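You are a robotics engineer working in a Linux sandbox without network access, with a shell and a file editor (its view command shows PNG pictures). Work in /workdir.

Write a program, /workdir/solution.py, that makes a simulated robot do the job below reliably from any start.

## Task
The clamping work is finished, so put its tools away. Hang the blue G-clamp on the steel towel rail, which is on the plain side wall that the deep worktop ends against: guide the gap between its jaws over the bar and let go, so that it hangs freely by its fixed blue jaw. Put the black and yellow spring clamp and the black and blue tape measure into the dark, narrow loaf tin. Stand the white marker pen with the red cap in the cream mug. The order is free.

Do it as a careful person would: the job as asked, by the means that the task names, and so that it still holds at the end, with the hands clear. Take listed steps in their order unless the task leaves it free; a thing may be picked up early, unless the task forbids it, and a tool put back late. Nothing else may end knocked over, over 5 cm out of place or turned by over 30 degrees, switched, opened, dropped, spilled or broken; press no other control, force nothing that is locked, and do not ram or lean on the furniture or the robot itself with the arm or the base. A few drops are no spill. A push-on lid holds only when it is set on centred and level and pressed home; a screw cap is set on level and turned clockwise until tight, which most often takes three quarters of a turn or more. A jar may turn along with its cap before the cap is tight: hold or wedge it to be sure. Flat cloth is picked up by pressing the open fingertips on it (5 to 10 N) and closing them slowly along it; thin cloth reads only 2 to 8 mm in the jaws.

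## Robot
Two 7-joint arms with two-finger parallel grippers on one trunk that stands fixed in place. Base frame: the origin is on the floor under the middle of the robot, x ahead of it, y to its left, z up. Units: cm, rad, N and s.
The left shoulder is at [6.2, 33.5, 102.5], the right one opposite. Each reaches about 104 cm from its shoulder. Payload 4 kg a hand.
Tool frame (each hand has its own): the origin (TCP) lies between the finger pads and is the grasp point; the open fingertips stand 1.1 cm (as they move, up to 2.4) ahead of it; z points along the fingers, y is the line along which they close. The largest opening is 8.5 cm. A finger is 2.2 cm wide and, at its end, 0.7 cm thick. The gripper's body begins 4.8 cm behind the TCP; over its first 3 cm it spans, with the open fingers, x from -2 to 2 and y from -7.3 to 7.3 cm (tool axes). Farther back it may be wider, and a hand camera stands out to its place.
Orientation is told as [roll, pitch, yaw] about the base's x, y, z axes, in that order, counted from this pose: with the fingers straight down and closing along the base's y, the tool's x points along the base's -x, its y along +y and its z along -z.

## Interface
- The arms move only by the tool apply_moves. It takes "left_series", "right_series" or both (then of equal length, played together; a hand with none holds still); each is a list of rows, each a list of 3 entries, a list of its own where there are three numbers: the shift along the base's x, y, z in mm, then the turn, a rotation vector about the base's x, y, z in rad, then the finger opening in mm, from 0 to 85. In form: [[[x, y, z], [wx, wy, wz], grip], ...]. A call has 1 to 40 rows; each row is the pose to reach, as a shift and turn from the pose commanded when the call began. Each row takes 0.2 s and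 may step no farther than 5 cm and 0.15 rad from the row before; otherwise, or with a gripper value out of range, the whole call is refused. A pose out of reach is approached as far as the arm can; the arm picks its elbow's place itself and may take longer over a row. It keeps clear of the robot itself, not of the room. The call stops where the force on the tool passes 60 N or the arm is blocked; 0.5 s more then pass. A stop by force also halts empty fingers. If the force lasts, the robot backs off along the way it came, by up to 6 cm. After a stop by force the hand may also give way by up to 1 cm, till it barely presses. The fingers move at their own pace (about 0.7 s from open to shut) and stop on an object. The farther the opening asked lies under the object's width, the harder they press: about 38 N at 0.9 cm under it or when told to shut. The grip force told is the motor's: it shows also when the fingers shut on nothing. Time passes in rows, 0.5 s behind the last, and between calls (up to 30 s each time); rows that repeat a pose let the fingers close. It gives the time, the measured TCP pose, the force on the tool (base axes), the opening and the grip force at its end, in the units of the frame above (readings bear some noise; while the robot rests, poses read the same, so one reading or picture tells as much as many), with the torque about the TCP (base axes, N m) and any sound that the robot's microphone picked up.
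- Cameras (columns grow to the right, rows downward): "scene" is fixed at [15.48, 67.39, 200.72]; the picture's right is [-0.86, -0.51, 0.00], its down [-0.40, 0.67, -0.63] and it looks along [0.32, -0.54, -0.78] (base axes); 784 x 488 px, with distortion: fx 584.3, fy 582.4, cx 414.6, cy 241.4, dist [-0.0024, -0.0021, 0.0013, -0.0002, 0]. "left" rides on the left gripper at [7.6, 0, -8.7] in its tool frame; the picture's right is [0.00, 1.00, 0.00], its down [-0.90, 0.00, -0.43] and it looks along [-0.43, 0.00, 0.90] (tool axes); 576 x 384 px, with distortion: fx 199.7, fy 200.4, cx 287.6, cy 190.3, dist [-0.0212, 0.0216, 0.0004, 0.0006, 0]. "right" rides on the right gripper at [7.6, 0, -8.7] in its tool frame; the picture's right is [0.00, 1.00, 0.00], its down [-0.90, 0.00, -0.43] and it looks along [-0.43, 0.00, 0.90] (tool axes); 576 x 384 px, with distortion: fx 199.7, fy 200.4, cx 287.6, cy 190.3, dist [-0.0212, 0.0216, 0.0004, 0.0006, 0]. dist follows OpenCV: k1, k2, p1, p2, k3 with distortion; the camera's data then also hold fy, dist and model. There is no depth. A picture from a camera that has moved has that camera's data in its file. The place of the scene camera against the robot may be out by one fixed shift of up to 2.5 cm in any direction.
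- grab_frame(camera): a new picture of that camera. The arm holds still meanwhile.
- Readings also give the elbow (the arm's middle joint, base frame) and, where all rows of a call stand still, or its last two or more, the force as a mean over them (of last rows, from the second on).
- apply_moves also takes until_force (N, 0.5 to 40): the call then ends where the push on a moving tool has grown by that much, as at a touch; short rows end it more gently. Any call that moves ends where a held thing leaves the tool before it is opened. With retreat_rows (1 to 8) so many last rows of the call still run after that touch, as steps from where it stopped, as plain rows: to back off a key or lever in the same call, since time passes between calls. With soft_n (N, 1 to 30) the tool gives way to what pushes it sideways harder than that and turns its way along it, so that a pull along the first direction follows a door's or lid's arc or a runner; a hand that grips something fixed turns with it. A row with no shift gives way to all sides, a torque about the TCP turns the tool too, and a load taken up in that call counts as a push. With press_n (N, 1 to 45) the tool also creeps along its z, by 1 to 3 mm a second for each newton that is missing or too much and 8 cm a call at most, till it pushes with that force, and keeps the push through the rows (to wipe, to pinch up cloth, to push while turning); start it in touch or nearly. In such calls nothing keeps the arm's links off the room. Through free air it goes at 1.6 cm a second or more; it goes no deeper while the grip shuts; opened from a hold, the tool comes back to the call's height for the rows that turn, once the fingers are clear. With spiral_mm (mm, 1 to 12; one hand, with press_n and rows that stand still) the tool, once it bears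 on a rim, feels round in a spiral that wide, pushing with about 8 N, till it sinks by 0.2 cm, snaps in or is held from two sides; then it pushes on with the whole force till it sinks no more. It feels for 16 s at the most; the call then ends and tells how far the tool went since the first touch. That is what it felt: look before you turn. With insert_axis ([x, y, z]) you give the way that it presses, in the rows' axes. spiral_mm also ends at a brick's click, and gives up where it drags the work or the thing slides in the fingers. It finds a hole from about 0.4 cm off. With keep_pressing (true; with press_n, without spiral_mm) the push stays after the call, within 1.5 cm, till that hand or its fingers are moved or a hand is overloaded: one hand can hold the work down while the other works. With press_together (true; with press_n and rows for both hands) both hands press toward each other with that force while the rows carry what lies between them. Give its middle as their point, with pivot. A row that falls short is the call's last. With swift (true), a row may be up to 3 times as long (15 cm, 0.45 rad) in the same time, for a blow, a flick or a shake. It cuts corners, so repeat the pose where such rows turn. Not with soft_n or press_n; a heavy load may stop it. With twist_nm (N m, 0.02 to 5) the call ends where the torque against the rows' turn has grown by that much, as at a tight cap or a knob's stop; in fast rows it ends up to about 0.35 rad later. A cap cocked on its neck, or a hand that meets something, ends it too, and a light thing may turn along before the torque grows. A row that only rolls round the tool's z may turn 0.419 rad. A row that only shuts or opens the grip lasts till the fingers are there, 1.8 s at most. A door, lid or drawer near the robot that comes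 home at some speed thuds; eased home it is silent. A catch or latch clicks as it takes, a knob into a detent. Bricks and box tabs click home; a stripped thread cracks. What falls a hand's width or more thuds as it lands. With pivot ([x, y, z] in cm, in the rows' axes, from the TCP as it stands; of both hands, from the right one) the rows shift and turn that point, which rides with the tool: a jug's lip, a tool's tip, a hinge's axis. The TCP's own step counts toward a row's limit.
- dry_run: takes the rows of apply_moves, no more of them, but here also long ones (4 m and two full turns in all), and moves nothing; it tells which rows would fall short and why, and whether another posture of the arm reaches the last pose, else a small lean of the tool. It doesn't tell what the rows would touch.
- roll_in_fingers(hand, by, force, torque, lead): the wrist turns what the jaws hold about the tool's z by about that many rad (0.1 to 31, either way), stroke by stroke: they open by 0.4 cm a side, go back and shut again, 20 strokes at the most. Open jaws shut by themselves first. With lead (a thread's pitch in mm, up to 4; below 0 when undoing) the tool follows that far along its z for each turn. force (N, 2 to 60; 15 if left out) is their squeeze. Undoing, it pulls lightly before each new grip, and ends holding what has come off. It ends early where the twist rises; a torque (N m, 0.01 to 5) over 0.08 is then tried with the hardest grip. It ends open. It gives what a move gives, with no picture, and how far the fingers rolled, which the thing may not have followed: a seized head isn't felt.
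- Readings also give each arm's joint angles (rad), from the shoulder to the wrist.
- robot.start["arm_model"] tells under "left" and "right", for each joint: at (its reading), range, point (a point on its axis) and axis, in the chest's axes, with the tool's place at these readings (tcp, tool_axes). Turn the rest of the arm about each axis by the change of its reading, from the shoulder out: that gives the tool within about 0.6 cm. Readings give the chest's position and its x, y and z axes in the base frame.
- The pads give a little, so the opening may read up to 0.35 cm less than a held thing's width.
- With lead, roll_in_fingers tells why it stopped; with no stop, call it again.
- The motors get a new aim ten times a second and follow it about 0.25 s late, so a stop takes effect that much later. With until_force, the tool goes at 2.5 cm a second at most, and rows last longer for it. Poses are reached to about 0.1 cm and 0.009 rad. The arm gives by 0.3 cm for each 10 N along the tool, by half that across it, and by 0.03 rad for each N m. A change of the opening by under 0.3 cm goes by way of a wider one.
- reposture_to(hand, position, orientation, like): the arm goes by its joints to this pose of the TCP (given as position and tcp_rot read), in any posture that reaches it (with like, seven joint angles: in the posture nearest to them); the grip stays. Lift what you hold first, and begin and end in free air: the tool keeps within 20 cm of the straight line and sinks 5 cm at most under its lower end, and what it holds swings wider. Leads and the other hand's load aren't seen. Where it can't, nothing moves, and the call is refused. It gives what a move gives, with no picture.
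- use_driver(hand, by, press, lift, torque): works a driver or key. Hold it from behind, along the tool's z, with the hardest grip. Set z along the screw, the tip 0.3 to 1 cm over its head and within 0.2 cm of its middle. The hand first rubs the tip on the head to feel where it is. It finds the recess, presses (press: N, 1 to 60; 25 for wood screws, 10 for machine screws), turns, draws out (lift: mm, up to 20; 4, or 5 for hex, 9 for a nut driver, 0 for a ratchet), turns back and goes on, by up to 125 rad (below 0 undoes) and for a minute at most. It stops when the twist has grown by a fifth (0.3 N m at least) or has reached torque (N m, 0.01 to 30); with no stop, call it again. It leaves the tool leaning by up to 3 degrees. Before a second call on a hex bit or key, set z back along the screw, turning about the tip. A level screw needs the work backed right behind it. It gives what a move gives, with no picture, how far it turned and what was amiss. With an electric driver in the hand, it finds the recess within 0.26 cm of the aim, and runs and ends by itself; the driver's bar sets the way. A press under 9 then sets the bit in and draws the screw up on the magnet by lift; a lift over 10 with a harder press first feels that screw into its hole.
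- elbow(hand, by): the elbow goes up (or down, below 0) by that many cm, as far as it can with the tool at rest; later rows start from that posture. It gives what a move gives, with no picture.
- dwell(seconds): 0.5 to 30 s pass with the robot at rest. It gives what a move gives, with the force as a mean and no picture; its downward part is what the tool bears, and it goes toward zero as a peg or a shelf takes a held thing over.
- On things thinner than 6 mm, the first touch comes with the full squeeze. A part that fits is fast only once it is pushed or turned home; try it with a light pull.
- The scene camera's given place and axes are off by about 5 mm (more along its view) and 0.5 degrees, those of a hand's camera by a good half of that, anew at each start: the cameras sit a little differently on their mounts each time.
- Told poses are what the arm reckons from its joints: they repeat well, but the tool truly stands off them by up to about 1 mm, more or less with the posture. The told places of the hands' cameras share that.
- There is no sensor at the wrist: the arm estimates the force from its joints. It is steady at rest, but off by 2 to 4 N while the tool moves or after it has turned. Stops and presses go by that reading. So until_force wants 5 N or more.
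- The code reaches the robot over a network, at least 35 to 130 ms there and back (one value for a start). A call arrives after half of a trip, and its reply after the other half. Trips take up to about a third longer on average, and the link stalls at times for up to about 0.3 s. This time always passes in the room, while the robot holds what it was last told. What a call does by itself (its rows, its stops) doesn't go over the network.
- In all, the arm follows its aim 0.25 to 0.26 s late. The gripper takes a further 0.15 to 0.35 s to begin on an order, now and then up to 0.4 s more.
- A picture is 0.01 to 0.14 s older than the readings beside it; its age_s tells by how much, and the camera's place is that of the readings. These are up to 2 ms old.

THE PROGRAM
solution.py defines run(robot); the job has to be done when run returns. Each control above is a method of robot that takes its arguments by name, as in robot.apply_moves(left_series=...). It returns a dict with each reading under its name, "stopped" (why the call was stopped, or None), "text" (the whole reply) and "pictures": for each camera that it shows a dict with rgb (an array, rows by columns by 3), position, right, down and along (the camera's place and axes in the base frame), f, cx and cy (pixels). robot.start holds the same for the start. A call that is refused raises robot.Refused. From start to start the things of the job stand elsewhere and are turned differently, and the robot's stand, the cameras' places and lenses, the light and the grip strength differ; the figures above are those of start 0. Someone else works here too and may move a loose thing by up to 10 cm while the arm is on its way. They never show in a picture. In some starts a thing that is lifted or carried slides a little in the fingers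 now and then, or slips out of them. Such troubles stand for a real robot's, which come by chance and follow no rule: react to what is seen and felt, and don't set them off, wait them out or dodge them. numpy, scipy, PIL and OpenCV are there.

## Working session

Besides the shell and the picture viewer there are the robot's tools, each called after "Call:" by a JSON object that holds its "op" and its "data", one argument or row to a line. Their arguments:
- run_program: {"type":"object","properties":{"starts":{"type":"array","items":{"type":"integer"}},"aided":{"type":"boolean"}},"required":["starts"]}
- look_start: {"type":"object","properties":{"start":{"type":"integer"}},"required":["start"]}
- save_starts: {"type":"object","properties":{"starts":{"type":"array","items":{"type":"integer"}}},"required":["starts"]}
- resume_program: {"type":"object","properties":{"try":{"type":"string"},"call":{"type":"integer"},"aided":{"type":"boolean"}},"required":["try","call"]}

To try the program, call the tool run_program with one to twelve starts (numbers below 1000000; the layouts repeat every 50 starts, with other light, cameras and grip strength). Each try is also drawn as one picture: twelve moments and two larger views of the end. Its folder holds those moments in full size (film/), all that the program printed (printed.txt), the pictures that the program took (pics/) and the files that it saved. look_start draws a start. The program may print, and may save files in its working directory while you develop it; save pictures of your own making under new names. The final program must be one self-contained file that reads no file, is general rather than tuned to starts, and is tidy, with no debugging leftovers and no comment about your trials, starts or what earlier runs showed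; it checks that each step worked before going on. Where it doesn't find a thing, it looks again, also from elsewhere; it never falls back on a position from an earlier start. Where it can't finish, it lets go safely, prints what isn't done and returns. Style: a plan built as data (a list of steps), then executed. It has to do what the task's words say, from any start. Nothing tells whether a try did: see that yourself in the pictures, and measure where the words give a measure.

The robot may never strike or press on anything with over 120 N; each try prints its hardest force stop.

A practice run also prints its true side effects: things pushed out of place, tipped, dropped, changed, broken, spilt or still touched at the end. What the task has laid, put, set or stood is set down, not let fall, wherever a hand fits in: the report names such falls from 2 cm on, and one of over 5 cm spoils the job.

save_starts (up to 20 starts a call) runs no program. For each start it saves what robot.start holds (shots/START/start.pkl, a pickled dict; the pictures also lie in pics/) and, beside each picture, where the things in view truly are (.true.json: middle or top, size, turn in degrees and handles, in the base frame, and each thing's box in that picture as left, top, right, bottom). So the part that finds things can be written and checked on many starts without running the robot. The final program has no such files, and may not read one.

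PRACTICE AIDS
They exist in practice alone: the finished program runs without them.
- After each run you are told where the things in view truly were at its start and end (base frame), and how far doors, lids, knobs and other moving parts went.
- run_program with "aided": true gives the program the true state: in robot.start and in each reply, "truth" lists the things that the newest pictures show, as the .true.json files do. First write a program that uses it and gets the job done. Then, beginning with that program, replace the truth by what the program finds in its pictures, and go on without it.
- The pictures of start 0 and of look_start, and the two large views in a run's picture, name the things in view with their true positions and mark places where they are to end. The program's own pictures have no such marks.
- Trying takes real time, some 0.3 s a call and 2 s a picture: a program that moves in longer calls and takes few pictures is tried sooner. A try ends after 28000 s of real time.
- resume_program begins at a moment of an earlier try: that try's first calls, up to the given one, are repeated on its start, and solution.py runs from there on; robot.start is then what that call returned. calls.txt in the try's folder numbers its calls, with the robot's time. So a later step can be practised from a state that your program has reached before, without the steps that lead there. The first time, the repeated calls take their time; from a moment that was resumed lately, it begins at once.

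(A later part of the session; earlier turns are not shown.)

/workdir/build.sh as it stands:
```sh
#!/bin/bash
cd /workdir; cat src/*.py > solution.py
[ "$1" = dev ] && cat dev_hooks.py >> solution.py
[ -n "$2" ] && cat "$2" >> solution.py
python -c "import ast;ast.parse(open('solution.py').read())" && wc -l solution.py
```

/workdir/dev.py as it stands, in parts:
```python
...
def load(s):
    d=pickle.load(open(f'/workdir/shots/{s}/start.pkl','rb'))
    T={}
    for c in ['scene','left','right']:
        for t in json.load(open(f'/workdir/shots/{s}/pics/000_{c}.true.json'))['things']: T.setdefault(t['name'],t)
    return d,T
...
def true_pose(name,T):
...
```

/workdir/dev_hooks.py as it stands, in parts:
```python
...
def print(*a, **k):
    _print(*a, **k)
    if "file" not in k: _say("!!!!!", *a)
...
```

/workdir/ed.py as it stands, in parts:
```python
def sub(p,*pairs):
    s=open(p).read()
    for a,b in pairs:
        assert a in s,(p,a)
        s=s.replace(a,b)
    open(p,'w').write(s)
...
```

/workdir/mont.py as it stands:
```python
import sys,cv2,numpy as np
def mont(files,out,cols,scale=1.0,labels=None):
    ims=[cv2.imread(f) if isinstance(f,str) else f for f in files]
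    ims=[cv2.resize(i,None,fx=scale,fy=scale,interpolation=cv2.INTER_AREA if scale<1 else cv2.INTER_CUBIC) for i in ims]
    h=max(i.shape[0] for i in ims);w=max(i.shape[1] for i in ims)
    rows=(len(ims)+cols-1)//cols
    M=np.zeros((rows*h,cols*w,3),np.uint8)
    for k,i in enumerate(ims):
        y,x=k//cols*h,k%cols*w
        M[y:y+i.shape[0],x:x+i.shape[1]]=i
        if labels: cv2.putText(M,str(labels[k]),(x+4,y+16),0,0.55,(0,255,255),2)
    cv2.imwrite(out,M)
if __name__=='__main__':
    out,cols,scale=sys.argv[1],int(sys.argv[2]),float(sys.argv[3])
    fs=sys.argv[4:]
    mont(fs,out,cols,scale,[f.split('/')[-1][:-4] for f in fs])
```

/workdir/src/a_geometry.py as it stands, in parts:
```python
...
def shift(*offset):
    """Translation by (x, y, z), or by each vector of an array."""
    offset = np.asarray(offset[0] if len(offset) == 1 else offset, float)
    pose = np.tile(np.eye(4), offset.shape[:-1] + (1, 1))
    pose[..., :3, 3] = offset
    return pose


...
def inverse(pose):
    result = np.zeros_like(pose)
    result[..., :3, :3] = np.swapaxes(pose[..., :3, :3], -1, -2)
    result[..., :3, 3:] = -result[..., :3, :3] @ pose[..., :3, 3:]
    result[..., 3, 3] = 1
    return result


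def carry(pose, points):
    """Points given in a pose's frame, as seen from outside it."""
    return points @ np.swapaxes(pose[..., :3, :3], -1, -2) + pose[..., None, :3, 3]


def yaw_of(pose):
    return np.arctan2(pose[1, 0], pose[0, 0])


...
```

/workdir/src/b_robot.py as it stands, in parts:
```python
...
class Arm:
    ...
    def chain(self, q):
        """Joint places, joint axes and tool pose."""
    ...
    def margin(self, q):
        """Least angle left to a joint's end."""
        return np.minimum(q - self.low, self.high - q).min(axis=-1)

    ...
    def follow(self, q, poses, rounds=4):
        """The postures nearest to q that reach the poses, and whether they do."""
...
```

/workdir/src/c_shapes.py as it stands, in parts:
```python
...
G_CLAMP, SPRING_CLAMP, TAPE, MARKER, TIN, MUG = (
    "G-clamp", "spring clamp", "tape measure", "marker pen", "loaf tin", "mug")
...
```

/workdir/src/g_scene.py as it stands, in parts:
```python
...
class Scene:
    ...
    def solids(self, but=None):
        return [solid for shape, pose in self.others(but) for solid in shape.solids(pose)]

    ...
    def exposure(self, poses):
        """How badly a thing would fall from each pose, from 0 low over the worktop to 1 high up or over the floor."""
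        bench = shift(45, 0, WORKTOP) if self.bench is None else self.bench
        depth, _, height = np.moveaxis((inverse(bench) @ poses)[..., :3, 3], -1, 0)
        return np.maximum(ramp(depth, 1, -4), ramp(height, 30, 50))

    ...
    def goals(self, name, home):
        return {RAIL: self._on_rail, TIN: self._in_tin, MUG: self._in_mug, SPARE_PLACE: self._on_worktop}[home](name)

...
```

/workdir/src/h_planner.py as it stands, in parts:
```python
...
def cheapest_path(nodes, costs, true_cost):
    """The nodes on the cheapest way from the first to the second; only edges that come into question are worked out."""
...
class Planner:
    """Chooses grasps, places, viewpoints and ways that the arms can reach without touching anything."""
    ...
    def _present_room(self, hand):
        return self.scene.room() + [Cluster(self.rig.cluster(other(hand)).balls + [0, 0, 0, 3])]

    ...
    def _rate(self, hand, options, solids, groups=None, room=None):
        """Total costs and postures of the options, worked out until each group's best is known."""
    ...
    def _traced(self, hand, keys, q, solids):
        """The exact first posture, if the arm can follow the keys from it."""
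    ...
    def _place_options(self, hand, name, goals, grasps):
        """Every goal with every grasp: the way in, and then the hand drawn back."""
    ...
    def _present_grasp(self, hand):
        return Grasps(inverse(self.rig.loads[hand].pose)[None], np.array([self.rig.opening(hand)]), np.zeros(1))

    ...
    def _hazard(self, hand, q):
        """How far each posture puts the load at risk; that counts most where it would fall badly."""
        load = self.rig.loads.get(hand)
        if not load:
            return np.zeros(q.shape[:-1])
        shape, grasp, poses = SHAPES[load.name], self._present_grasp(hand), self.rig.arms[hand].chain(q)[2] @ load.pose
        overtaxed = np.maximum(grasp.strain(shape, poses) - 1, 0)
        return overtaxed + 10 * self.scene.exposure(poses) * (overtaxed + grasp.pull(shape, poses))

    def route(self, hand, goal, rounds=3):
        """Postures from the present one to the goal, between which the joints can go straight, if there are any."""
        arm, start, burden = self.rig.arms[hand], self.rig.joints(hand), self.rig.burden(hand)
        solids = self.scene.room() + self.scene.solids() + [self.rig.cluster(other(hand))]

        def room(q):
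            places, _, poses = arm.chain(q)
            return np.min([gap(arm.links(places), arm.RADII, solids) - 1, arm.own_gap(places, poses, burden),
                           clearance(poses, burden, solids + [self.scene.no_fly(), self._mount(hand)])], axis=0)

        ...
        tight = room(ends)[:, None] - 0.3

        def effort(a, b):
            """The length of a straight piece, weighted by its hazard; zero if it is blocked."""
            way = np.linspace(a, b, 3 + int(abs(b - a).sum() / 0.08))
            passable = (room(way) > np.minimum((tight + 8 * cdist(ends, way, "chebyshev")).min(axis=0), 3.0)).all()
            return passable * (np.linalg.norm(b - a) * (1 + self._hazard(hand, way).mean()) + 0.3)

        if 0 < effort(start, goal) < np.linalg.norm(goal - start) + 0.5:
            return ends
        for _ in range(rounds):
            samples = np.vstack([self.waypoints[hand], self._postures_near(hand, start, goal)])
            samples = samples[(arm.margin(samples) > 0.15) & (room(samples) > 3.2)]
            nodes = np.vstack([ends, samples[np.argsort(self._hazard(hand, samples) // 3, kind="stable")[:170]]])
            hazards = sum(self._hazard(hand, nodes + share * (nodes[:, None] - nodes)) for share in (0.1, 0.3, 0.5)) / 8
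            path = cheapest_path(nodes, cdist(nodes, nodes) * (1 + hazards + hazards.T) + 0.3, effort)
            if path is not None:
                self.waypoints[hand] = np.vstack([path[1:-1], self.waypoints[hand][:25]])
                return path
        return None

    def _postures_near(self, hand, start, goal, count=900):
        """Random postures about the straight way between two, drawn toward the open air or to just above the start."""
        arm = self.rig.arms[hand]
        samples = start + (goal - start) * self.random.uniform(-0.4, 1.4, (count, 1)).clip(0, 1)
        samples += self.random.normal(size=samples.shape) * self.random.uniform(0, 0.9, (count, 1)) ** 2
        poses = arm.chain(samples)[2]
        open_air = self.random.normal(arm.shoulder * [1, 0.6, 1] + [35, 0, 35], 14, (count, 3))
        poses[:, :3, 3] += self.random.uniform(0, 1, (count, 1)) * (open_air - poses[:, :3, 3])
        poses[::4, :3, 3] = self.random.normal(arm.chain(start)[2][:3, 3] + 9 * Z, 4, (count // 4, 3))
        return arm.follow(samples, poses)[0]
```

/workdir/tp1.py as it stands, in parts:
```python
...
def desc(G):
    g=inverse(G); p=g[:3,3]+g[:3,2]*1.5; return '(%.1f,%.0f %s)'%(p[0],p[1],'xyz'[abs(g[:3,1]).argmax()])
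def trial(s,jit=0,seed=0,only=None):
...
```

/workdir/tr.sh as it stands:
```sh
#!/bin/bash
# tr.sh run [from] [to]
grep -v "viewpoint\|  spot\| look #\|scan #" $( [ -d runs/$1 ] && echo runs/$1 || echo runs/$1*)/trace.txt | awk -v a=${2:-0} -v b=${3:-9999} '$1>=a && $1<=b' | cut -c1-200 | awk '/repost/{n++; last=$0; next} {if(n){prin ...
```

```bash
cd /workdir && cat t4.py; python - <<'E'
from lib import *
for s in range(40):
    d,T=load(s); R=true_pose('towel rail',T); G=true_pose(G_CLAMP,T)
    sh=np.array([6.2,-33.5,102.5]); l=carry(inverse(R),np.array([sh,sh*[1,-1,1]]))
    print(s,R[:3,3].round(0),round(np.degrees(yaw_of(R))),'Rsh in rail',l[0].round(0),'G',G[:2,3].round(0),round(np.degrees(yaw_of(G))))
E
```

```text
from tp1 import *
_r=Planner.route
def route(pl,h,goal,**k):
    r=_r(pl,h,goal,**k)
    if r is None:
        arm=pl.rig.arms[h]; q=pl.rig.joints(h); sol=pl.scene.room()+pl.scene.solids()+[pl.rig.cluster(other(h))]
        for qq in (q,goal):
            p,_,P=arm.chain(qq[None]); print('noroute',h,qq,p[0,[3,5,7]].round().tolist(),[(i,round(float(gap(arm.links(p),arm.RADII,[s])[0]),1),round(float(clearance(P,pl.rig.burden(h),[s])[0]),1)) for i,s in enumerate(sol+[pl.scene.no_fly(),pl._mount(h)]) if min(gap(arm.links(p),arm.RADII,[s])[0],clearance(P,pl.rig.burden(h),[s])[0])<5])
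    return r
Planner.route=route
trial(int(sys.argv[1]),only=[G_CLAMP])
0 [ 35. -58. 110.] 0 Rsh in rail [-29.  24.  -8.] G [81. -7.] -168
1 [ 80. -51. 110.] 45 Rsh in rail [-39.  64.  -8.] G [87. 11.] -82
2 [ 35. -68. 110.] 0 Rsh in rail [-29.  34.  -8.] G [ 84. -27.] -123
3 [ 20. -52. 110.] 0 Rsh in rail [-14.  19.  -8.] G [ 66. -16.] 81
4 [ 15. -72. 110.] 0 Rsh in rail [-9. 39. -8.] G [ 62. -31.] 70
5 [ 72. -51. 110.] 45 Rsh in rail [-34.  59.  -8.] G [80.  8.] -24
6 [ 62. -41. 110.] 45 Rsh in rail [-34.  44.  -8.] G [66. 22.] -41
7 [ 58. -37. 110.] 45 Rsh in rail [-34.  39.  -8.] G [61. 27.] -121
8 [ 62. -41. 110.] 45 Rsh in rail [-34.  44.  -8.] G [66. 24.] 63
9 [ 65. -37. 110.] 45 Rsh in rail [-39.  44.  -8.] G [71. 21.] 137
10 [ 72. -51. 110.] 45 Rsh in rail [-34.  59.  -8.] G [73. 15.] 36
11 [ 65. -51. 110.] 45 Rsh in rail [-29.  54.  -8.] G [71. 13.] 128
12 [ 25. -78. 110.] 0 Rsh in rail [-19.  44.  -8.] G [ 72. -35.] 112
13 [ 80. -58. 110.] 45 Rsh in rail [-34.  69.  -8.] G [86.  4.] -148
14 [ 15. -58. 110.] 0 Rsh in rail [-9. 24. -8.] G [ 63. -21.] 156
15 [ 65. -30. 110.] 45 Rsh in rail [-44.  39.  -8.] G [66. 33.] 173
16 [ 20. -52. 110.] 0 Rsh in rail [-14.  19.  -8.] G [65. -5.] 144
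17 [ 80. -58. 110.] 45 Rsh in rail [-34.  69.  -8.] G [87. -2.] 114
18 [ 65. -37. 110.] 45 Rsh in rail [-39.  44.  -8.] G [67. 26.] 3
19 [ 15. -58. 110.] 0 Rsh in rail [-9. 24. -8.] G [ 63. -14.] -2
20 [ 87. -51. 110.] 45 Rsh in rail [-44.  69.  -8.] G [91. 11.] 167
21 [ 20. -78. 110.] 0 Rsh in rail [-14.  44.  -8.] G [ 68. -36.] -113
22 [ 20. -72. 110.] 0 Rsh in rail [-14.  39.  -8.] G [ 67. -33.] 79
23 [ 15. -68. 110.] 0 Rsh in rail [-9. 34. -8.] G [ 63. -30.] -148
24 [ 69. -34. 110.] 45 Rsh in rail [-44.  44.  -8.] G [73. 31.] 3
25 [ 62. -41. 110.] 45 Rsh in rail [-34.  44.  -8.] G [66. 21.] 136
26 [ 72. -44. 110.] 45 Rsh in rail [-39.  54.  -8.] G [66. 24.] 47
27 [ 65. -37. 110.] 45 Rsh in rail [-39.  44.  -8.] G [68. 25.] -177
28 [ 62. -34. 110.] 45 Rsh in rail [-39.  39.  -8.] G [65. 32.] 65
29 [ 10. -62. 110.] 0 Rsh in rail [-4. 29. -8.] G [ 55. -17.] 79
30 [ 20. -78. 110.] 0 Rsh in rail [-14.  44.  -8.] G [ 65. -33.] 176
31 [ 80. -58. 110.] 45 Rsh in rail [-34.  69.  -8.] G [84.  2.] 171
32 [ 20. -72. 110.] 0 Rsh in rail [-14.  39.  -8.] G [ 65. -24.] -177
33 [ 87. -51. 110.] 45 Rsh in rail [-44.  69.  -8.] G [89. 17.] -157
34 [ 72. -37. 110.] 45 Rsh in rail [-44.  49.  -8.] G [81. 20.] 123
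35 [ 69. -34. 110.] 45 Rsh in rail [-44.  44.  -8.] G [72. 28.] 145
36 [ 72. -51. 110.] 45 Rsh in rail [-34.  59.  -8.] G [76.  8.] 52
37 [ 80. -58. 110.] 45 Rsh in rail [-34.  69.  -8.] G [82.  6.] 111
38 [ 62. -34. 110.] 45 Rsh in rail [-39.  39.  -8.] G [66. 25.] -70
39 [ 69. -34. 110.] 45 Rsh in rail [-44.  44.  -8.] G [75. 24.] -11
```

```bash
cd /workdir && cat > t10.py <<'E'
from tp1 import *
_p=Planner.place
def place(pl,h,home):
    name=pl.rig.loads[h].name; goals=pl.scene.goals(name,home)
    options=pl._place_options(h,name,goals,pl._present_grasp(h)); room=pl._present_room(h)
    tot,post=pl._rate(h,options,pl.scene.solids(name),room=room)
    print('place',h,desc(pl.rig.loads[h].pose),'finite opts',np.isfinite(options.costs).sum(),'rated',np.isfinite(tot).sum(),np.sort(tot)[:5])
    arm=pl.rig.arms[h]
    for i in np.argsort(tot)[:min(8,np.isfinite(tot).sum())]:
        keys=options.keys(np.array([i]))[0]; q=pl._traced(h,keys,post[i],room)
        W=goals.ways[i]; L=inverse(pl.scene.rail)@W[-1]
        print('  ',round(tot[i],1),L[:3,3].round(0),'traced',q is not None, 'route', q is not None and pl.route(h,q,rounds=1) is not None, post[i], 'toolz',keys[3][:3,2])
    return _p(pl,h,home)
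Planner.place=place
trial(int(sys.argv[1]),only=[G_CLAMP])
E
python t10.py 29
```

```text
place left (0.2,1 y) finite opts 0 rated 0 [inf inf inf inf inf]
place right (-3.6,-0 x) finite opts 364 rated 67 [1.49 1.72 1.89 1.95 2.01]
   1.5 [ 0. -1. -7.] traced True route False [0.13 0.9  0.69 2.11 0.46 1.52 2.22] toolz [-0.98 -0.21 -0.01]
   1.7 [ 6. -0. -7.] traced True route False [0.46 1.04 0.96 2.03 0.38 1.46 2.47] toolz [-0.91 -0.41 -0.03]
   1.9 [ 6. -1. -7.] traced True route False [0.14 0.94 0.67 1.92 0.43 1.68 2.28] toolz [-0.98 -0.21 -0.01]
   2.0 [ 0. -1. -7.] traced True route False [0.08 0.96 0.66 2.09 0.48 1.5  2.05] toolz [-0.98 -0.21  0.01]
   2.0 [ 0.  1. -7.] traced True route False [0.19 0.83 0.74 2.12 0.45 1.56 2.43] toolz [-0.98 -0.2  -0.05]
   2.0 [ 0. -0. -7.] traced True route False [0.09 0.77 0.38 2.23 0.58 1.54 1.95] toolz [-0.91 -0.41 -0.03]
   2.1 [ 6. -0. -7.] traced True route True [0.27 0.77 0.38 2.16 0.61 1.57 1.98] toolz [-0.8  -0.6  -0.04]
   2.1 [ 6.  1. -7.] traced True route True [0.37 0.81 0.75 2.03 0.46 1.6  2.46] toolz [-0.91 -0.39 -0.1 ]
29 | G-:L(0.2,1 y) l12 r0 c7.4 >R(-3.6,-0 x) e0.0 put l88 c1.7 sk12 v5 51s | N4/0,d0.0 N22/13,d0.3
```

```bash
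cd /workdir && cat ed.py && python - <<'E'
from ed import *
p='src/h_planner.py'
s=open(p).read()
a=s.index("        if 0 < effort(start, goal) <")
s=s[:a]+'''        if 0 < effort(start, goal) < np.linalg.norm(goal - start) + 0.5:
            return ends
        path = None
        for _ in range(rounds):
            samples = np.vstack([self.waypoints[hand], self._postures_near(hand, ends if path is None else path)])
            samples = samples[(arm.margin(samples) > 0.15) & (room(samples) > 3.2)]
            nodes = np.vstack([ends if path is None else np.vstack([ends, path[1:-1]]),
                               samples[np.argsort(self._hazard(hand, samples) // 3, kind="stable")[:170]]])
            hazards = sum(self._hazard(hand, nodes + share * (nodes[:, None] - nodes)) for share in (0.1, 0.3, 0.5)) / 8
            path = cheapest_path(nodes, cdist(nodes, nodes) * (1 + hazards + hazards.T) + 0.3, effort)
            if path is not None:
                self.waypoints[hand] = np.vstack([path[1:-1], self.waypoints[hand][:25]])
                if self._hazard(hand, np.linspace(path[:-1], path[1:], 12)).max() < 4:
                    break
        return path

    def _postures_near(self, hand, way, count=900):
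        """Random postures about a way: drawn toward the open air, to just above its start or to just short of its end."""
        arm, legs = self.rig.arms[hand], self.random.integers(len(way) - 1, size=count)
        samples = way[legs] + (way[legs + 1] - way[legs]) * self.random.uniform(-0.4, 1.4, (count, 1)).clip(0, 1)
        samples += self.random.normal(size=samples.shape) * self.random.uniform(0, 0.9, (count, 1)) ** 2
        poses = arm.chain(samples)[2]
        open_air = self.random.normal(arm.shoulder * [1, 0.6, 1] + [35, 0, 35], 14, (count, 3))
        poses[:, :3, 3] += self.random.uniform(-0.3, 1, (count, 1)).clip(0) * (open_air - poses[:, :3, 3])
        first, last = arm.chain(way[[0, -1]])[2]
        poses[::5, :3, 3] = self.random.normal(first[:3, 3] + 9 * Z, 4, (count // 5, 3))
        poses[1::15] = shift(self.random.normal(4 * Z, 5, (count // 15, 3))) @ last @ shift(-14 * Z)
        samples[1::15] = way[-1]
        return arm.follow(samples, poses)[0]
'''
s=s.replace("def route(self, hand, goal, rounds=3):","def route(self, hand, goal, rounds=4):")
open(p,'w').write(s)
E
export OMP_NUM_THREADS=1 OPENBLAS_NUM_THREADS=1; (ONLY=G- python tp1.py 29 6 18 23 4 & ONLY=G- python tp1.py 14 19 33 16 3; wait)
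```

```text
def sub(p,*pairs):
    s=open(p).read()
    for a,b in pairs:
        assert a in s,(p,a)
        s=s.replace(a,b)
    open(p,'w').write(s)
def cut(p,a,b,new):
    s=open(p).read(); i=s.index(a); j=s.index(b,i) if b else len(s); open(p,'w').write(s[:i]+new+s[j:])
29 | G-:L(0.2,1 y) l12 r0 c7.4 >R(-3.6,-0 x) e0.0 put l88 c1.7 sk12 v5 20s | N4/0,d0.0 N21/13,d0.3
14 | G-:L(-0.4,1 y) l24 r0 c7.9 >R(-3.6,-0 x) e0.0 put l88 c1.6 sk12 v10 29s | N7/0,d0.0 N25/13,d0.3
6 | G-:L(0.4,1 y) l0 r0 c7.7 >R(-3.6,-0 x) e0.2 put l87 c1.5 sk12 v8 11s | N5/0,d0.0 N14/14,d0.1
19 | G-:L(0.6,1 y) l12 r0 c7.7 >R(-3.6,-0 x) e0.0 put l88 c1.8 sk12 v4 10s | N5/0,d0.0 N12/12,d0.2
33 | G-:L(-0.4,1 y) l36 r0 c8.9 >R(-3.6,-0 x) e0.3 put l87 c2.0 sk12 v7 17s | N5/0,d0.0 N11/11,d0.4
16 | G-:R(0.4,1 y) l0 r0 c7.4 >L(-3.6,-0 x) e0.0 put l87 c1.1 sk12 v2 9s | N5/0,d0.0 N6/4,d0.3
18 | G-:L(0.4,1 y) l0 r0 c7.9 >R(-3.6,-0 x) e1.0 put l87 c1.6 sk12 v7 41s | N5/1,d0.3 N12/12,d0.3
3 | G-:R(0.4,1 y) l0 r0 c7.6 >L(-3.6,-0 x) e0.0 put l87 c1.1 sk12 v2 9s | N5/0,d0.0 N6/4,d0.3
23 | G-:R(0.4,1 y) l0 r0 c11.4 >L(4.3,4 y) e0.0 >R(-3.6,-0 x) e0.0 put l88 c1.4 sk0 v8 15s | N5/0,d0.0 N15/0,d0.0 N10/10,d0.0
4 | G-:R(-3.6,0 x) l30 r0 c7.0 rear65 put l89 c2.4 sk12 v7 11s | N13/12,d0.3
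```

```bash
cd /workdir && python - <<'E'
from ed import *
sub('src/h_planner.py',("return overtaxed + 10 * self.scene.exposure(poses)","return 2 * overtaxed + 10 * self.scene.exposure(poses)"),("12)).max() < 4:","12)).max() < 3:"))
E
./build.sh dev
```

```text
2156 solution.py
```

Call:
{"op": "run_program", "data": {
  "starts": [0,5,16,23,7,13,14,1],
  "aided": true
}}

```text
start 0: the program ran to its end; ended at 775 s after 333 calls; force stops 0; side effects: none; picture: runs/018_start0/film.png
truly, at the start (base frame, cm): spring clamp middle [77.7, 9.8, 91.2], turned -90.0 degrees; loaf tin middle [89.0, 20.0, 93.5], turned -90.0 degrees; tape measure middle [74.1, 25.3, 93.3], turned 121.0 degrees; marker pen middle [75.3, 48.5, 90.9], turned -52.0 degrees; mug top [88.0, 42.0, 90.7], turned 90.0 degrees; g clamp middle [80.9, -6.9, 91.3], turned -168.0 degrees; towel rail top [35.0, -57.5, 110.7], turned -90.0 degrees
truly, at the end (base frame, cm): spring clamp middle [88.1, 23.4, 92.3], turned 74.0 degrees; loaf tin middle [89.0, 20.0, 93.5], turned -90.0 degrees; tape measure middle [89.3, 14.9, 93.7], turned -180.0 degrees; marker pen middle [88.7, 40.2, 97.3], turned -65.0 degrees; g clamp middle [24.4, -57.9, 103.2], turned -66.0 degrees; towel rail top [35.0, -57.5, 110.7], turned -90.0 degrees
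truly, parts that move: top tool drawer slides from 0 (shut) to 420 (open) mm: 0 at the start, 0 to 0 on the way, 0 at the end; spare battery release button turns from 0 (shut) to 14 (open) degrees: -0 at the start, -0 to -0 on the way, -0 at the end; second tool drawer slides from 0 (shut) to 420 (open) mm: 0 at the start, 0 to 0 on the way, 0 at the end; meter dial turns from 0 (shut) to 165 (open) degrees: 0 at the start, 0 to 0 on the way, 0 at the end
hang the G-clamp on the towel rail: the G-clamp is no longer where it was
put the spring clamp into the loaf tin: the left hand has no way to the loaf tin in this grasp
put the spring clamp into the loaf tin: the left hand has no way to the loaf tin in this grasp
put the spring clamp into the loaf tin: the left hand has no way to the loaf tin in this grasp
put the spring clamp into the loaf tin: the left hand has no way to the loaf tin in this grasp
put the spring clamp into the loaf tin: the left hand has no way to the loaf tin in this grasp
set down what is held: the left hand met something 2.2 cm before its aim
put the spring clamp into the loaf tin: the left hand met something 2.5 cm before its aim
All the tools are put away.
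sim time 775 pictures 84

start 5: the program ran to its end; ended at 468 s after 221 calls; force stops 0; side effects: tape measure is still touched; picture: runs/018_start5/film.png
truly, at the start (base frame, cm): spring clamp middle [64.3, 22.5, 91.2], turned -158.0 degrees; loaf tin middle [55.8, 41.7, 93.5], turned -45.0 degrees; tape measure middle [33.0, 41.8, 93.3], turned -128.0 degrees; marker pen middle [39.0, 54.6, 90.9], turned -154.0 degrees; mug top [25.7, 67.3, 90.7], turned 176.0 degrees; g clamp middle [79.7, 8.3, 91.3], turned -24.0 degrees; towel rail top [72.5, -51.2, 110.7], turned -45.0 degrees; 13 amp fuse middle [52.2, 57.6, 90.3], turned 35.0 degrees; mug middle [23.9, 67.5, 94.7], turned 176.0 degrees
truly, at the end (base frame, cm): spring clamp middle [56.2, 45.2, 91.6], turned -42.0 degrees; loaf tin middle [55.8, 41.5, 93.5], turned -45.0 degrees; tape measure middle [32.8, 41.4, 93.9], turned 151.0 degrees; marker pen middle [39.0, 54.6, 90.9], turned -154.0 degrees; g clamp middle [65.5, -58.9, 103.2], turned -26.0 degrees; towel rail top [72.5, -51.2, 110.7], turned -45.0 degrees; mug middle [23.9, 67.5, 94.7], turned 176.0 degrees; 13 amp fuse middle [52.2, 57.6, 90.3], turned 35.0 degrees; black test lead middle [42.7, 78.5, 90.5]; black test probe middle [56.6, 73.0, 90.7], turned -45.0 degrees; scorched heating element middle [66.9, 57.8, 91.4], turned -75.0 degrees; red test probe middle [54.9, 74.8, 90.7], turned -45.0 degrees; flat bit middle [70.7, 42.0, 90.3], turned -5.0 degrees; red test lead middle [45.2, 81.0, 90.5]
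truly, parts that move: spare battery release button turns from 0 (shut) to 14 (open) degrees: -0 at the start, -0 to -0 on the way, -0 at the end; meter dial turns from 0 (shut) to 165 (open) degrees: 0 at the start, 0 to 0 on the way, 0 at the end; top tool drawer slides from 0 (shut) to 420 (open) mm: 0 at the start, 0 to 0 on the way, 0 at the end; second tool drawer slides from 0 (shut) to 420 (open) mm: 0 at the start, 0 to 0 on the way, 0 at the end
put the spring clamp into the loaf tin: the spring clamp is no longer where it was
put the tape measure into the loaf tin: the left hand met something 2.1 cm before its aim
put the tape measure into the loaf tin: the loaf tin was not found
set down what is held: the load kept shifting in the fingers
set down what is held: the left hand met something 2.7 cm before its aim
set down what is held: the left hand met something 2.7 cm before its aim
set down what is held: the left hand met something 2.7 cm before its aim
set down what is held: the left hand met something 2.6 cm before its aim
Not done: set down what is held; put the tape measure into the loaf tin; stand the marker pen in the mug; take the hands clear
sim time 468 pictures 67

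start 16: the program ran to its end; ended at 612 s after 246 calls; force stops 0; side effects: none; picture: runs/018_start16/film.png
truly, at the start (base frame, cm): spring clamp middle [61.9, 14.5, 91.2], turned 74.0 degrees; loaf tin middle [74.0, 25.0, 93.5], turned -90.0 degrees; tape measure middle [58.8, 29.6, 93.3], turned 84.0 degrees; marker pen middle [59.8, 62.8, 90.9], turned 172.0 degrees; mug top [68.9, 47.2, 90.7], turned 41.0 degrees; g clamp middle [64.8, -4.7, 91.3], turned 144.0 degrees; towel rail top [20.0, -52.5, 110.7], turned -90.0 degrees
truly, at the end (base frame, cm): spring clamp middle [77.3, 29.0, 94.3], turned -78.0 degrees; loaf tin middle [74.1, 24.9, 93.5], turned -89.0 degrees; tape measure middle [74.5, 18.4, 93.7], turned 3.0 degrees; marker pen middle [68.5, 46.4, 96.8], turned -131.0 degrees; mug top [68.9, 47.2, 90.7], turned 41.0 degrees; g clamp middle [20.3, -53.0, 103.2], turned -76.0 degrees; towel rail top [20.0, -52.5, 110.7], turned -90.0 degrees
truly, parts that move: spare battery release button turns from 0 (shut) to 14 (open) degrees: -0 at the start, -0 to -0 on the way, -0 at the end; meter dial turns from 0 (shut) to 165 (open) degrees: 0 at the start, 0 to 0 on the way, 0 at the end; cleaning cupboard left door turns from 0 (shut) to 100 (open) degrees: 0 at the start, 0 to 0 on the way, 0 at the end; top tool drawer slides from 0 (shut) to 420 (open) mm: 0 at the start, 0 to 0 on the way, 0 at the end
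put the spring clamp into the loaf tin: the loaf tin is no longer where it was
put the spring clamp into the loaf tin: the loaf tin was not found
put the tape measure into the loaf tin: the tape measure left the fingers
All the tools are put away.
sim time 612 pictures 68

start 23: the program ran to its end; ended at 552 s after 241 calls; force stops 0; side effects: none; picture: runs/018_start23/film.png
truly, at the start (base frame, cm): spring clamp middle [55.9, -3.9, 91.2], turned 87.0 degrees; loaf tin middle [69.0, 10.0, 93.5], turned -90.0 degrees; tape measure middle [55.6, 17.7, 93.3], turned -46.0 degrees; marker pen middle [55.4, 27.2, 90.9], turned -4.0 degrees; mug top [64.9, 52.8, 90.7], turned 4.0 degrees; g clamp middle [62.9, -30.3, 91.3], turned -148.0 degrees; towel rail top [15.0, -67.5, 110.7], turned -90.0 degrees
truly, at the end (base frame, cm): spring clamp middle [67.3, 12.2, 91.6], turned 88.0 degrees; loaf tin middle [69.0, 10.0, 93.5], turned -90.0 degrees; tape measure middle [68.5, 1.6, 93.7], turned -7.0 degrees; marker pen middle [66.1, 51.9, 97.2], turned -27.0 degrees; mug top [64.9, 52.8, 90.7], turned 4.0 degrees; g clamp middle [15.6, -68.2, 103.2], turned -119.0 degrees; towel rail top [15.0, -67.5, 110.7], turned -90.0 degrees
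truly, parts that move: spray bottle trigger turns from 0 (shut) to 20 (open) degrees: -0 at the start, -0 to -0 on the way, -0 at the end; spare battery release button turns from 0 (shut) to 14 (open) degrees: -0 at the start, -0 to -0 on the way, -0 at the end; top tool drawer slides from 0 (shut) to 420 (open) mm: 0 at the start, 0 to 0 on the way, 0 at the end; second tool drawer slides from 0 (shut) to 420 (open) mm: 0 at the start, 0 to 0 on the way, 0 at the end; meter dial turns from 0 (shut) to 165 (open) degrees: 0 at the start, 0 to 0 on the way, 0 at the end
hang the G-clamp on the towel rail: the G-clamp left the fingers
put the spring clamp into the loaf tin: the left hand met something 1.3 cm before its aim
All the tools are put away.
sim time 552 pictures 59

start 7: the program ran to its end; ended at 721 s after 286 calls; force stops 0; side effects: none; picture: runs/018_start7/film.png
truly, at the start (base frame, cm): spring clamp middle [38.3, 41.1, 91.2], turned 152.0 degrees; loaf tin middle [41.7, 55.9, 93.5], turned -45.0 degrees; tape measure middle [26.8, 52.3, 93.3], turned -25.0 degrees; marker pen middle [19.4, 64.8, 90.9], turned 76.0 degrees; g clamp middle [60.7, 27.2, 91.3], turned -121.0 degrees; towel rail top [58.4, -37.1, 110.7], turned -45.0 degrees; flat bit middle [56.5, 56.2, 90.3], turned -5.0 degrees; left batten screw middle [65.4, 48.5, 93.2], turned -45.0 degrees; 13 amp fuse middle [38.1, 71.7, 90.3], turned 35.0 degrees; scorched heating element middle [52.7, 71.9, 91.4], turned -75.0 degrees
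truly, at the end (base frame, cm): spring clamp middle [38.3, 56.5, 91.6], turned -44.0 degrees; loaf tin middle [42.0, 55.8, 93.5], turned -45.0 degrees; tape measure middle [45.7, 50.8, 93.7], turned 44.0 degrees; marker pen middle [6.8, 80.9, 97.2], turned 146.0 degrees; g clamp middle [55.3, -41.0, 103.2], turned -179.0 degrees; towel rail top [58.4, -37.1, 110.7], turned -45.0 degrees
truly, parts that move: spare battery release button turns from 0 (shut) to 14 (open) degrees: -0 at the start, -0 to -0 on the way, -0 at the end; spray bottle trigger turns from 0 (shut) to 20 (open) degrees: -0 at the start, -0 to -0 on the way, -0 at the end; meter dial turns from 0 (shut) to 165 (open) degrees: 0 at the start, 0 to 0 on the way, 0 at the end; top tool drawer slides from 0 (shut) to 420 (open) mm: 0 at the start, 0 to 0 on the way, 0 at the end
put the spring clamp into the loaf tin: the loaf tin is no longer where it was
put the spring clamp into the loaf tin: the loaf tin was not found
set down what is held: the left hand has no way to the worktop any more
set down what is held: the spring clamp has shifted in the fingers
set down what is held: the spring clamp left the fingers
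put the spring clamp into the loaf tin: the spring clamp left the fingers
All the tools are put away.
sim time 721 pictures 77

start 13: the program ran to its end; ended at 467 s after 197 calls; force stops 0; side effects: none; picture: runs/018_start13/film.png
truly, at the start (base frame, cm): spring clamp middle [62.1, 19.5, 91.2], turned -45.0 degrees; loaf tin middle [62.9, 34.6, 93.5], turned -45.0 degrees; tape measure middle [42.7, 33.5, 93.3], turned 154.0 degrees; marker pen middle [45.8, 51.1, 90.9], turned 30.0 degrees; mug top [30.1, 57.4, 90.7], turned 108.0 degrees; g clamp middle [86.3, 3.7, 91.3], turned -148.0 degrees; towel rail top [79.5, -58.3, 110.7], turned -45.0 degrees
truly, at the end (base frame, cm): spring clamp middle [66.5, 33.7, 91.6], turned -47.0 degrees; loaf tin middle [63.1, 34.5, 93.5], turned -45.0 degrees; tape measure middle [58.4, 39.6, 93.7], turned 136.0 degrees; marker pen middle [29.3, 59.0, 97.3], turned 115.0 degrees; g clamp middle [80.2, -58.7, 103.2], turned -89.0 degrees; towel rail top [79.5, -58.3, 110.7], turned -45.0 degrees; mug middle [29.6, 59.1, 94.7], turned 108.0 degrees
truly, parts that move: spare battery release button turns from 0 (shut) to 14 (open) degrees: -0 at the start, -0 to -0 on the way, -0 at the end; top tool drawer slides from 0 (shut) to 420 (open) mm: 0 at the start, 0 to 0 on the way, 0 at the end; second tool drawer slides from 0 (shut) to 420 (open) mm: 0 at the start, 0 to 0 on the way, 0 at the end; meter dial turns from 0 (shut) to 165 (open) degrees: 0 at the start, 0 to 0 on the way, 0 at the end
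All the tools are put away.
sim time 467 pictures 52

start 14: the program ran to its end; ended at 438 s after 181 calls; force stops 0; side effects: none; picture: runs/018_start14/film.png
truly, at the start (base frame, cm): spring clamp middle [56.7, 0.3, 91.3], turned -14.0 degrees; loaf tin middle [69.0, 20.0, 93.5], turned -90.0 degrees; tape measure middle [57.2, 26.8, 93.3], turned -106.0 degrees; marker pen middle [61.5, 40.9, 90.9], turned -154.0 degrees; mug top [68.4, 53.8, 90.7], turned 148.0 degrees; g clamp middle [62.8, -21.2, 91.3], turned 156.0 degrees; towel rail top [15.0, -57.5, 110.7], turned -90.0 degrees
truly, at the end (base frame, cm): spring clamp middle [72.5, 18.3, 91.6], turned -82.0 degrees; loaf tin middle [69.0, 20.0, 93.5], turned -90.0 degrees; tape measure middle [68.7, 27.5, 93.7], turned -175.0 degrees; marker pen middle [67.5, 53.3, 97.4], turned -35.0 degrees; g clamp middle [14.5, -57.9, 103.2], turned -79.0 degrees; towel rail top [15.0, -57.5, 110.7], turned -90.0 degrees
truly, parts that move: spare battery release button turns from 0 (shut) to 14 (open) degrees: -0 at the start, -0 to -0 on the way, -0 at the end; spray bottle trigger turns from 0 (shut) to 20 (open) degrees: -0 at the start, -0 to -0 on the way, -0 at the end; cleaning cupboard left door turns from 0 (shut) to 100 (open) degrees: 0 at the start, 0 to 0 on the way, 0 at the end; meter dial turns from 0 (shut) to 165 (open) degrees: 0 at the start, 0 to 0 on the way, 0 at the end; top tool drawer slides from 0 (shut) to 420 (open) mm: 0 at the start, 0 to 0 on the way, 0 at the end
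put the spring clamp into the loaf tin: the spring clamp is no longer where it was
All the tools are put away.
sim time 438 pictures 47

start 1: the program ran to its end; ended at 465 s after 208 calls; force stops 0; side effects: none; picture: runs/018_start1/film.png
truly, at the start (base frame, cm): spring clamp middle [71.7, 21.3, 91.2], turned 29.0 degrees; loaf tin middle [62.9, 41.7, 93.5], turned -45.0 degrees; tape measure middle [47.6, 34.6, 93.3], turned 10.0 degrees; marker pen middle [40.6, 49.9, 90.9], turned 132.0 degrees; mug top [46.6, 56.6, 90.7], turned 135.0 degrees; g clamp middle [86.6, 11.4, 91.3], turned -82.0 degrees; towel rail top [79.6, -51.2, 110.7], turned -45.0 degrees
truly, at the end (base frame, cm): spring clamp middle [65.1, 39.5, 91.7], turned 127.0 degrees; loaf tin middle [63.1, 41.9, 93.5], turned -45.0 degrees; tape measure middle [58.0, 45.9, 93.7], turned 45.0 degrees; marker pen middle [46.9, 56.0, 97.4], turned 104.0 degrees; g clamp middle [79.3, -52.4, 103.2], turned -90.0 degrees; towel rail top [79.6, -51.2, 110.7], turned -45.0 degrees
truly, parts that move: spare battery release button turns from 0 (shut) to 14 (open) degrees: -0 at the start, -0 to -0 on the way, -0 at the end; meter dial turns from 0 (shut) to 165 (open) degrees: 0 at the start, 0 to 0 on the way, 0 at the end; cleaning cupboard left door turns from 0 (shut) to 100 (open) degrees: 0 at the start, 0 to 0 on the way, 0 at the end; top tool drawer slides from 0 (shut) to 420 (open) mm: 0 at the start, 0 to 0 on the way, 0 at the end; second tool drawer slides from 0 (shut) to 420 (open) mm: 0 at the start, 0 to 0 on the way, 0 at the end
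stand the marker pen in the mug: the mug is no longer where it was
All the tools are put away.
sim time 465 pictures 51
```

```bash
cd /workdir; grep -n "=====\|!!!!!" runs/018_start5/trace.txt | cut -c1-150; cat ov.py; ./tr.sh 018_start5 300 420 | head -120
```

```text
1:   0.0   1 ===== survey the room
11:  21.3  12 ===== True
12:  21.3  12 ===== locate the towel rail
29:  34.1  14 ===== True
30:  34.1  14 ===== locate the things on the worktop
71:  52.2  20 ===== True
72:  52.2  20 ===== hang the G-clamp on the towel rail
146: 175.4  34 ===== True
147: 175.4  34 ===== put the spring clamp into the loaf tin
163: 200.7  41 !!!!! put the spring clamp into the loaf tin: the spring clamp is no longer where it was
231: 274.5  59 ===== True
232: 274.5  59 ===== put the tape measure into the loaf tin
271: 337.8  76 !!!!! put the tape measure into the loaf tin: the left hand met something 2.1 cm before its aim
339: 377.0  93 !!!!! put the tape measure into the loaf tin: the loaf tin was not found
340: 377.0  93 ===== False
341: 377.0  93 ===== set down what is held
374: 412.2 103 !!!!! set down what is held: the load kept shifting in the fingers
387: 428.5 107 !!!!! set down what is held: the left hand met something 2.7 cm before its aim
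399: 441.3 109 !!!!! set down what is held: the left hand met something 2.7 cm before its aim
411: 454.4 112 !!!!! set down what is held: the left hand met something 2.7 cm before its aim
424: 468.3 115 !!!!! set down what is held: the left hand met something 2.6 cm before its aim
425: 468.3 115 ===== False
426: 468.3 115 !!!!! Not done: set down what is held; put the tape measure into the loaf tin; stand the marker pen in the mug; take the hands clear
from lib import *
import os
class Run:
    def __init__(s,r):
        s.dir=sorted(glob.glob(f'/workdir/runs/{r}') or glob.glob(f'/workdir/runs/{r}*'))[-1]; s.recs=pickle.load(open(s.dir+'/recs.pkl','rb')); s.start=pickle.load(open(s.dir+'/start.pkl','rb'))
        fs=sorted(f for f in os.listdir(s.dir+'/pics') if f.endswith('png') and not f.startswith('000'))
        fs.sort(key=lambda f:int(f.split('_')[0]))
        calls=[l.split() for l in open(s.dir+'/calls.txt')]
        by={}
        for f in fs: by.setdefault(int(f.split('_')[0]),[]).append(f)
        s.files=[]; k=0; keys=sorted(by)
        for rec in s.recs:
            while not (len(by[keys[k]])==1 and rec['camera'] in by[keys[k]][0] and s._near(by[keys[k]][0],rec)): k+=1
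            s.files.append(s.dir+'/pics/'+by[keys[k]][0]); k+=1
    def _near(s,f,rec):
        if rec['camera']=='scene': return True
        c=json.load(open(s.dir+'/pics/'+f[:-4]+'.json')); return np.linalg.norm((toolpose(rec['before']['readings'],rec['camera'])@CAMERA_IN_TOOL)[:3,3]-c['position'])<1.5
    def data(s,i):
        c=pic(s.files[i])
        return c
    def job(s,i,when='before'):
        st=s.recs[i][when]; me=s
        class R:
            Refused=RuntimeError; start=s.start; idx=i
            def grab_frame(r,camera): return {'pictures':{camera:me.data(r.idx)}}
        j=Job(R()); j.rig.readings.update(st['readings']); j.scene.poses=dict(st['poses']); j.scene.last_seen=dict(st['poses']); j.scene.spare_places=dict(st['poses']); j.scene.homes=dict(st['homes']); j.rig.scene_shift=st['shift']
        if st['rail'] is not None: j.scene.set_rail(st['rail'])
        j.rig.loads={h:Load(n,P.copy()) for h,(n,P) in st['loads'].items()}
        for h,l in j.rig.loads.items(): j.scene.spare_places.setdefault(l.name,None)
        return j
    def picture(s,j,i):
        j.rig.robot.idx=i; p=j.rig.look(s.recs[i]['camera'],**s.recs[i]['options']); p.tag=str(i); return p
    def draw(s,i,extra=(),k=1,plain=False):
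        rec=s.recs[i]; c=s.data(i); items=[]
        if rec['camera']=='scene': c['position']=c['position']+rec['before']['shift']
        nxt=i
        while nxt+1<len(s.recs) and s.recs[nxt+1]['before']['readings']['time_s']==rec['before']['readings']['time_s'] and s.recs[nxt+1]['camera']!=rec['camera'] and nxt==i: nxt+=1
        for st,col in ((rec['before'],(0,0,255)),(s.recs[nxt].get('after',rec['before']),(0,255,0))):
            if plain: break
            items+=[(n,P,col) for n,P in st['poses'].items()]
            items+=[(n,toolpose(rec['before']['readings'],h)@P,col) for h,(n,P) in st['loads'].items() if h in rec['before']['loads']]
        im=overlay(c,items+list(extra),k)
        R=rec.get('after',rec['before'])['rail']
        if R is not None and not plain:
            W=carry(R,RAIL_LINE); W=W[(W-c['position'])@c['along']>2]
            for u,v in np.clip(proj(c,W),-999,2999): cv2.circle(im,(int(u*k),int(v*k)),2,(0,255,255),-1)
        cv2.putText(im,'%d%s'%(i,rec['camera'][0]),(4,18),0,.6,(255,255,255),2); return cv2.resize(im,(576*k,384*k))
def sheet(ims,cols=3,out='view/o.png'):
    ims=list(ims); ims+=[0*ims[0]]*(-len(ims)%cols); cv2.imwrite(out,np.vstack([np.hstack(ims[i:i+cols]) for i in range(0,len(ims),cols)]))
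if __name__=='__main__':
    r=Run(sys.argv[1]); ids=list(map(int,sys.argv[2:])); sheet([r.draw(i) for i in ids],3 if len(ids)>4 else 2)
 301.9 68 mv l (33.7 42.3 99.6 y56) w5.51/0 F [-1. 1. -1.] 
 301.9 69 confirm #34l tape measure True
 305.6 69 mv l (33.1 41.5 94.7 y56) w5.51/0 F [ 0. -0. -0.] 
 307.6 69 mv l (33.1 41.5 94.8 y56) w3.20/22 F [ 0. -0. 0.] 
 309.3 69 mv l (33.2 41.5 97.7 y56) w3.20/22 F [ 0. 0. -3.] 
 311.1 69 mv l (33.2 41.5 106.7 y56) w3.20/22 F [ 0. -0. -3.] 
 311.1 70 fit_load #35l d0.33 at[ 0.3 -0. 0.1] z[ 0.23 0.02 -0.97] y[-0.03 1. 0.02]
 311.1 72 PLACE loaf tin left c1.6 lean13 w3.2 (51.9 46.3 94.4 y-44)
 325.4 73 repost r (40.0 23.8 114.3 y152) w8.48/0 F [-4. 1. -2.] x4
 325.4 74 fit_load #36l #37r d0.29 at[0.5 0. 0.1] z[ 0.21 0.02 -0.98] y[-0.03 1. 0.01]
 325.4 75 confirm #36l #37r loaf tin True
 325.4 76 PLACE loaf tin left c1.1 lean12 w3.2 (51.9 46.3 94.4 y-44)
 329.0 76 mv l (52.0 46.2 108.0 y136) w3.20/23 F [-1. 0. -1.] 
 332.4 76 mv l (52.1 46.1 101.0 y136) w3.20/23 F [ 1. -0. -1.] 
 333.9 76 mv l (52.0 46.2 98.5 y136) w3.20/22 F [-1. 1. -3.] 
 337.8 76 mv l (52.0 46.2 97.3 y136) w3.20/22 F [ 0. -1. -0.] 
 337.8 76 !!!!! put the tape measure into the loaf tin: the left hand met something 2.1 cm before its aim
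 340.0 76 mv l (52.0 46.2 108.0 y136) w3.20/22 F [ 1. -1. -2.] 
 377.0 92 repost r (60.4 28.4 111.8 y75) w8.48/0 F [-7. 2. -3.] x10
 377.0 93 !!!!! put the tape measure into the loaf tin: the loaf tin was not found
 377.0 93 ===== False
 377.0 93 ===== set down what is held
 384.2 93 repost r (30.9 -32.9 130.6 y91) w8.50/0 F [-4. 1. -2.] x3
 384.2 94 fit_load #46l d0.79 at[ 0.6 -0. 0.6] z[ 0.26 0.08 -0.96] y[-0. 1. 0.08]
 384.2 94 PLACE worktop left c0.8 lean15 w3.2 (33.1 41.4 93.2 y-90)
 391.0 95 repost l (32.9 41.1 107.2 y88) w3.20/23 F [ 2. 0. -3.] x2
 391.0 96 fit_load #47l #48r d1.13 at[ 0.4 -0.1 1. ] z[ 0.17 0.15 -0.97] y[-0.02 0.99 0.15]
 391.0 96 PLACE worktop left c0.4 lean13 w3.2 (33.1 41.4 93.2 y-120)
 396.1 97 repost l (32.7 41.5 107.7 y59) w3.20/22 F [ 2. 1. -4.] x2
 396.1 98 fit_load #49l #50r d0.48 at[ 0.6 -0.1 1.1] z[ 0.08 0.16 -0.98] y[-0.01 0.99 0.16]
 396.1 99 PLACE worktop left c0.4 lean10 w3.2 (33.1 41.4 93.2 y-150)
 401.4 99 repost l (32.4 41.4 107.8 y29) w3.20/22 F [ 2. -1. -4.] x2
 401.4 100 fit_load #51l #52r d0.69 at[ 0.4 -0.1 1.2] z[ 0.13 0.04 -0.99] y[0.01 1. 0.04]
 401.4 101 PLACE worktop left c0.5 lean7 w3.2 (33.1 41.4 93.2 y-120)
 407.0 101 repost l (32.8 41.2 107.8 y59) w3.20/22 F [ 2. -1. -5.] x2
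 407.0 102 fit_load #53l #54r d0.61 at[ 0.7 -0.1 0.9] z[ 0.06 0.12 -0.99] y[0.04 0.99 0.13]
 407.0 103 PLACE worktop left c0.5 lean7 w3.2 (33.1 41.4 93.2 y-150)
 412.2 103 repost l (32.3 41.3 107.6 y27) w3.20/22 F [ 2. -1. -4.] x2
 412.2 103 !!!!! set down what is held: the load kept shifting in the fingers
 412.2 104 fit_load #55l d1.44 at[ 1.3 -0. 0.3] z[-0.15 0.15 -0.98] y[0.03 0.99 0.15]
 412.2 105 PLACE worktop left c0.7 lean12 w3.2 (33.1 41.4 93.2 y149)
 419.2 105 repost l (31.9 42.3 107.0 y-30) w3.20/22 F [ 2. -0. -5.] x2
 419.2 106 fit_load #56l #57r d0.00 at[ 1.3 -0. 0.3] z[-0.15 0.15 -0.98] y[0.03 0.99 0.15]
 419.2 107 PLACE worktop left c0.4 lean12 w3.2 (33.1 41.4 93.2 y149)
```

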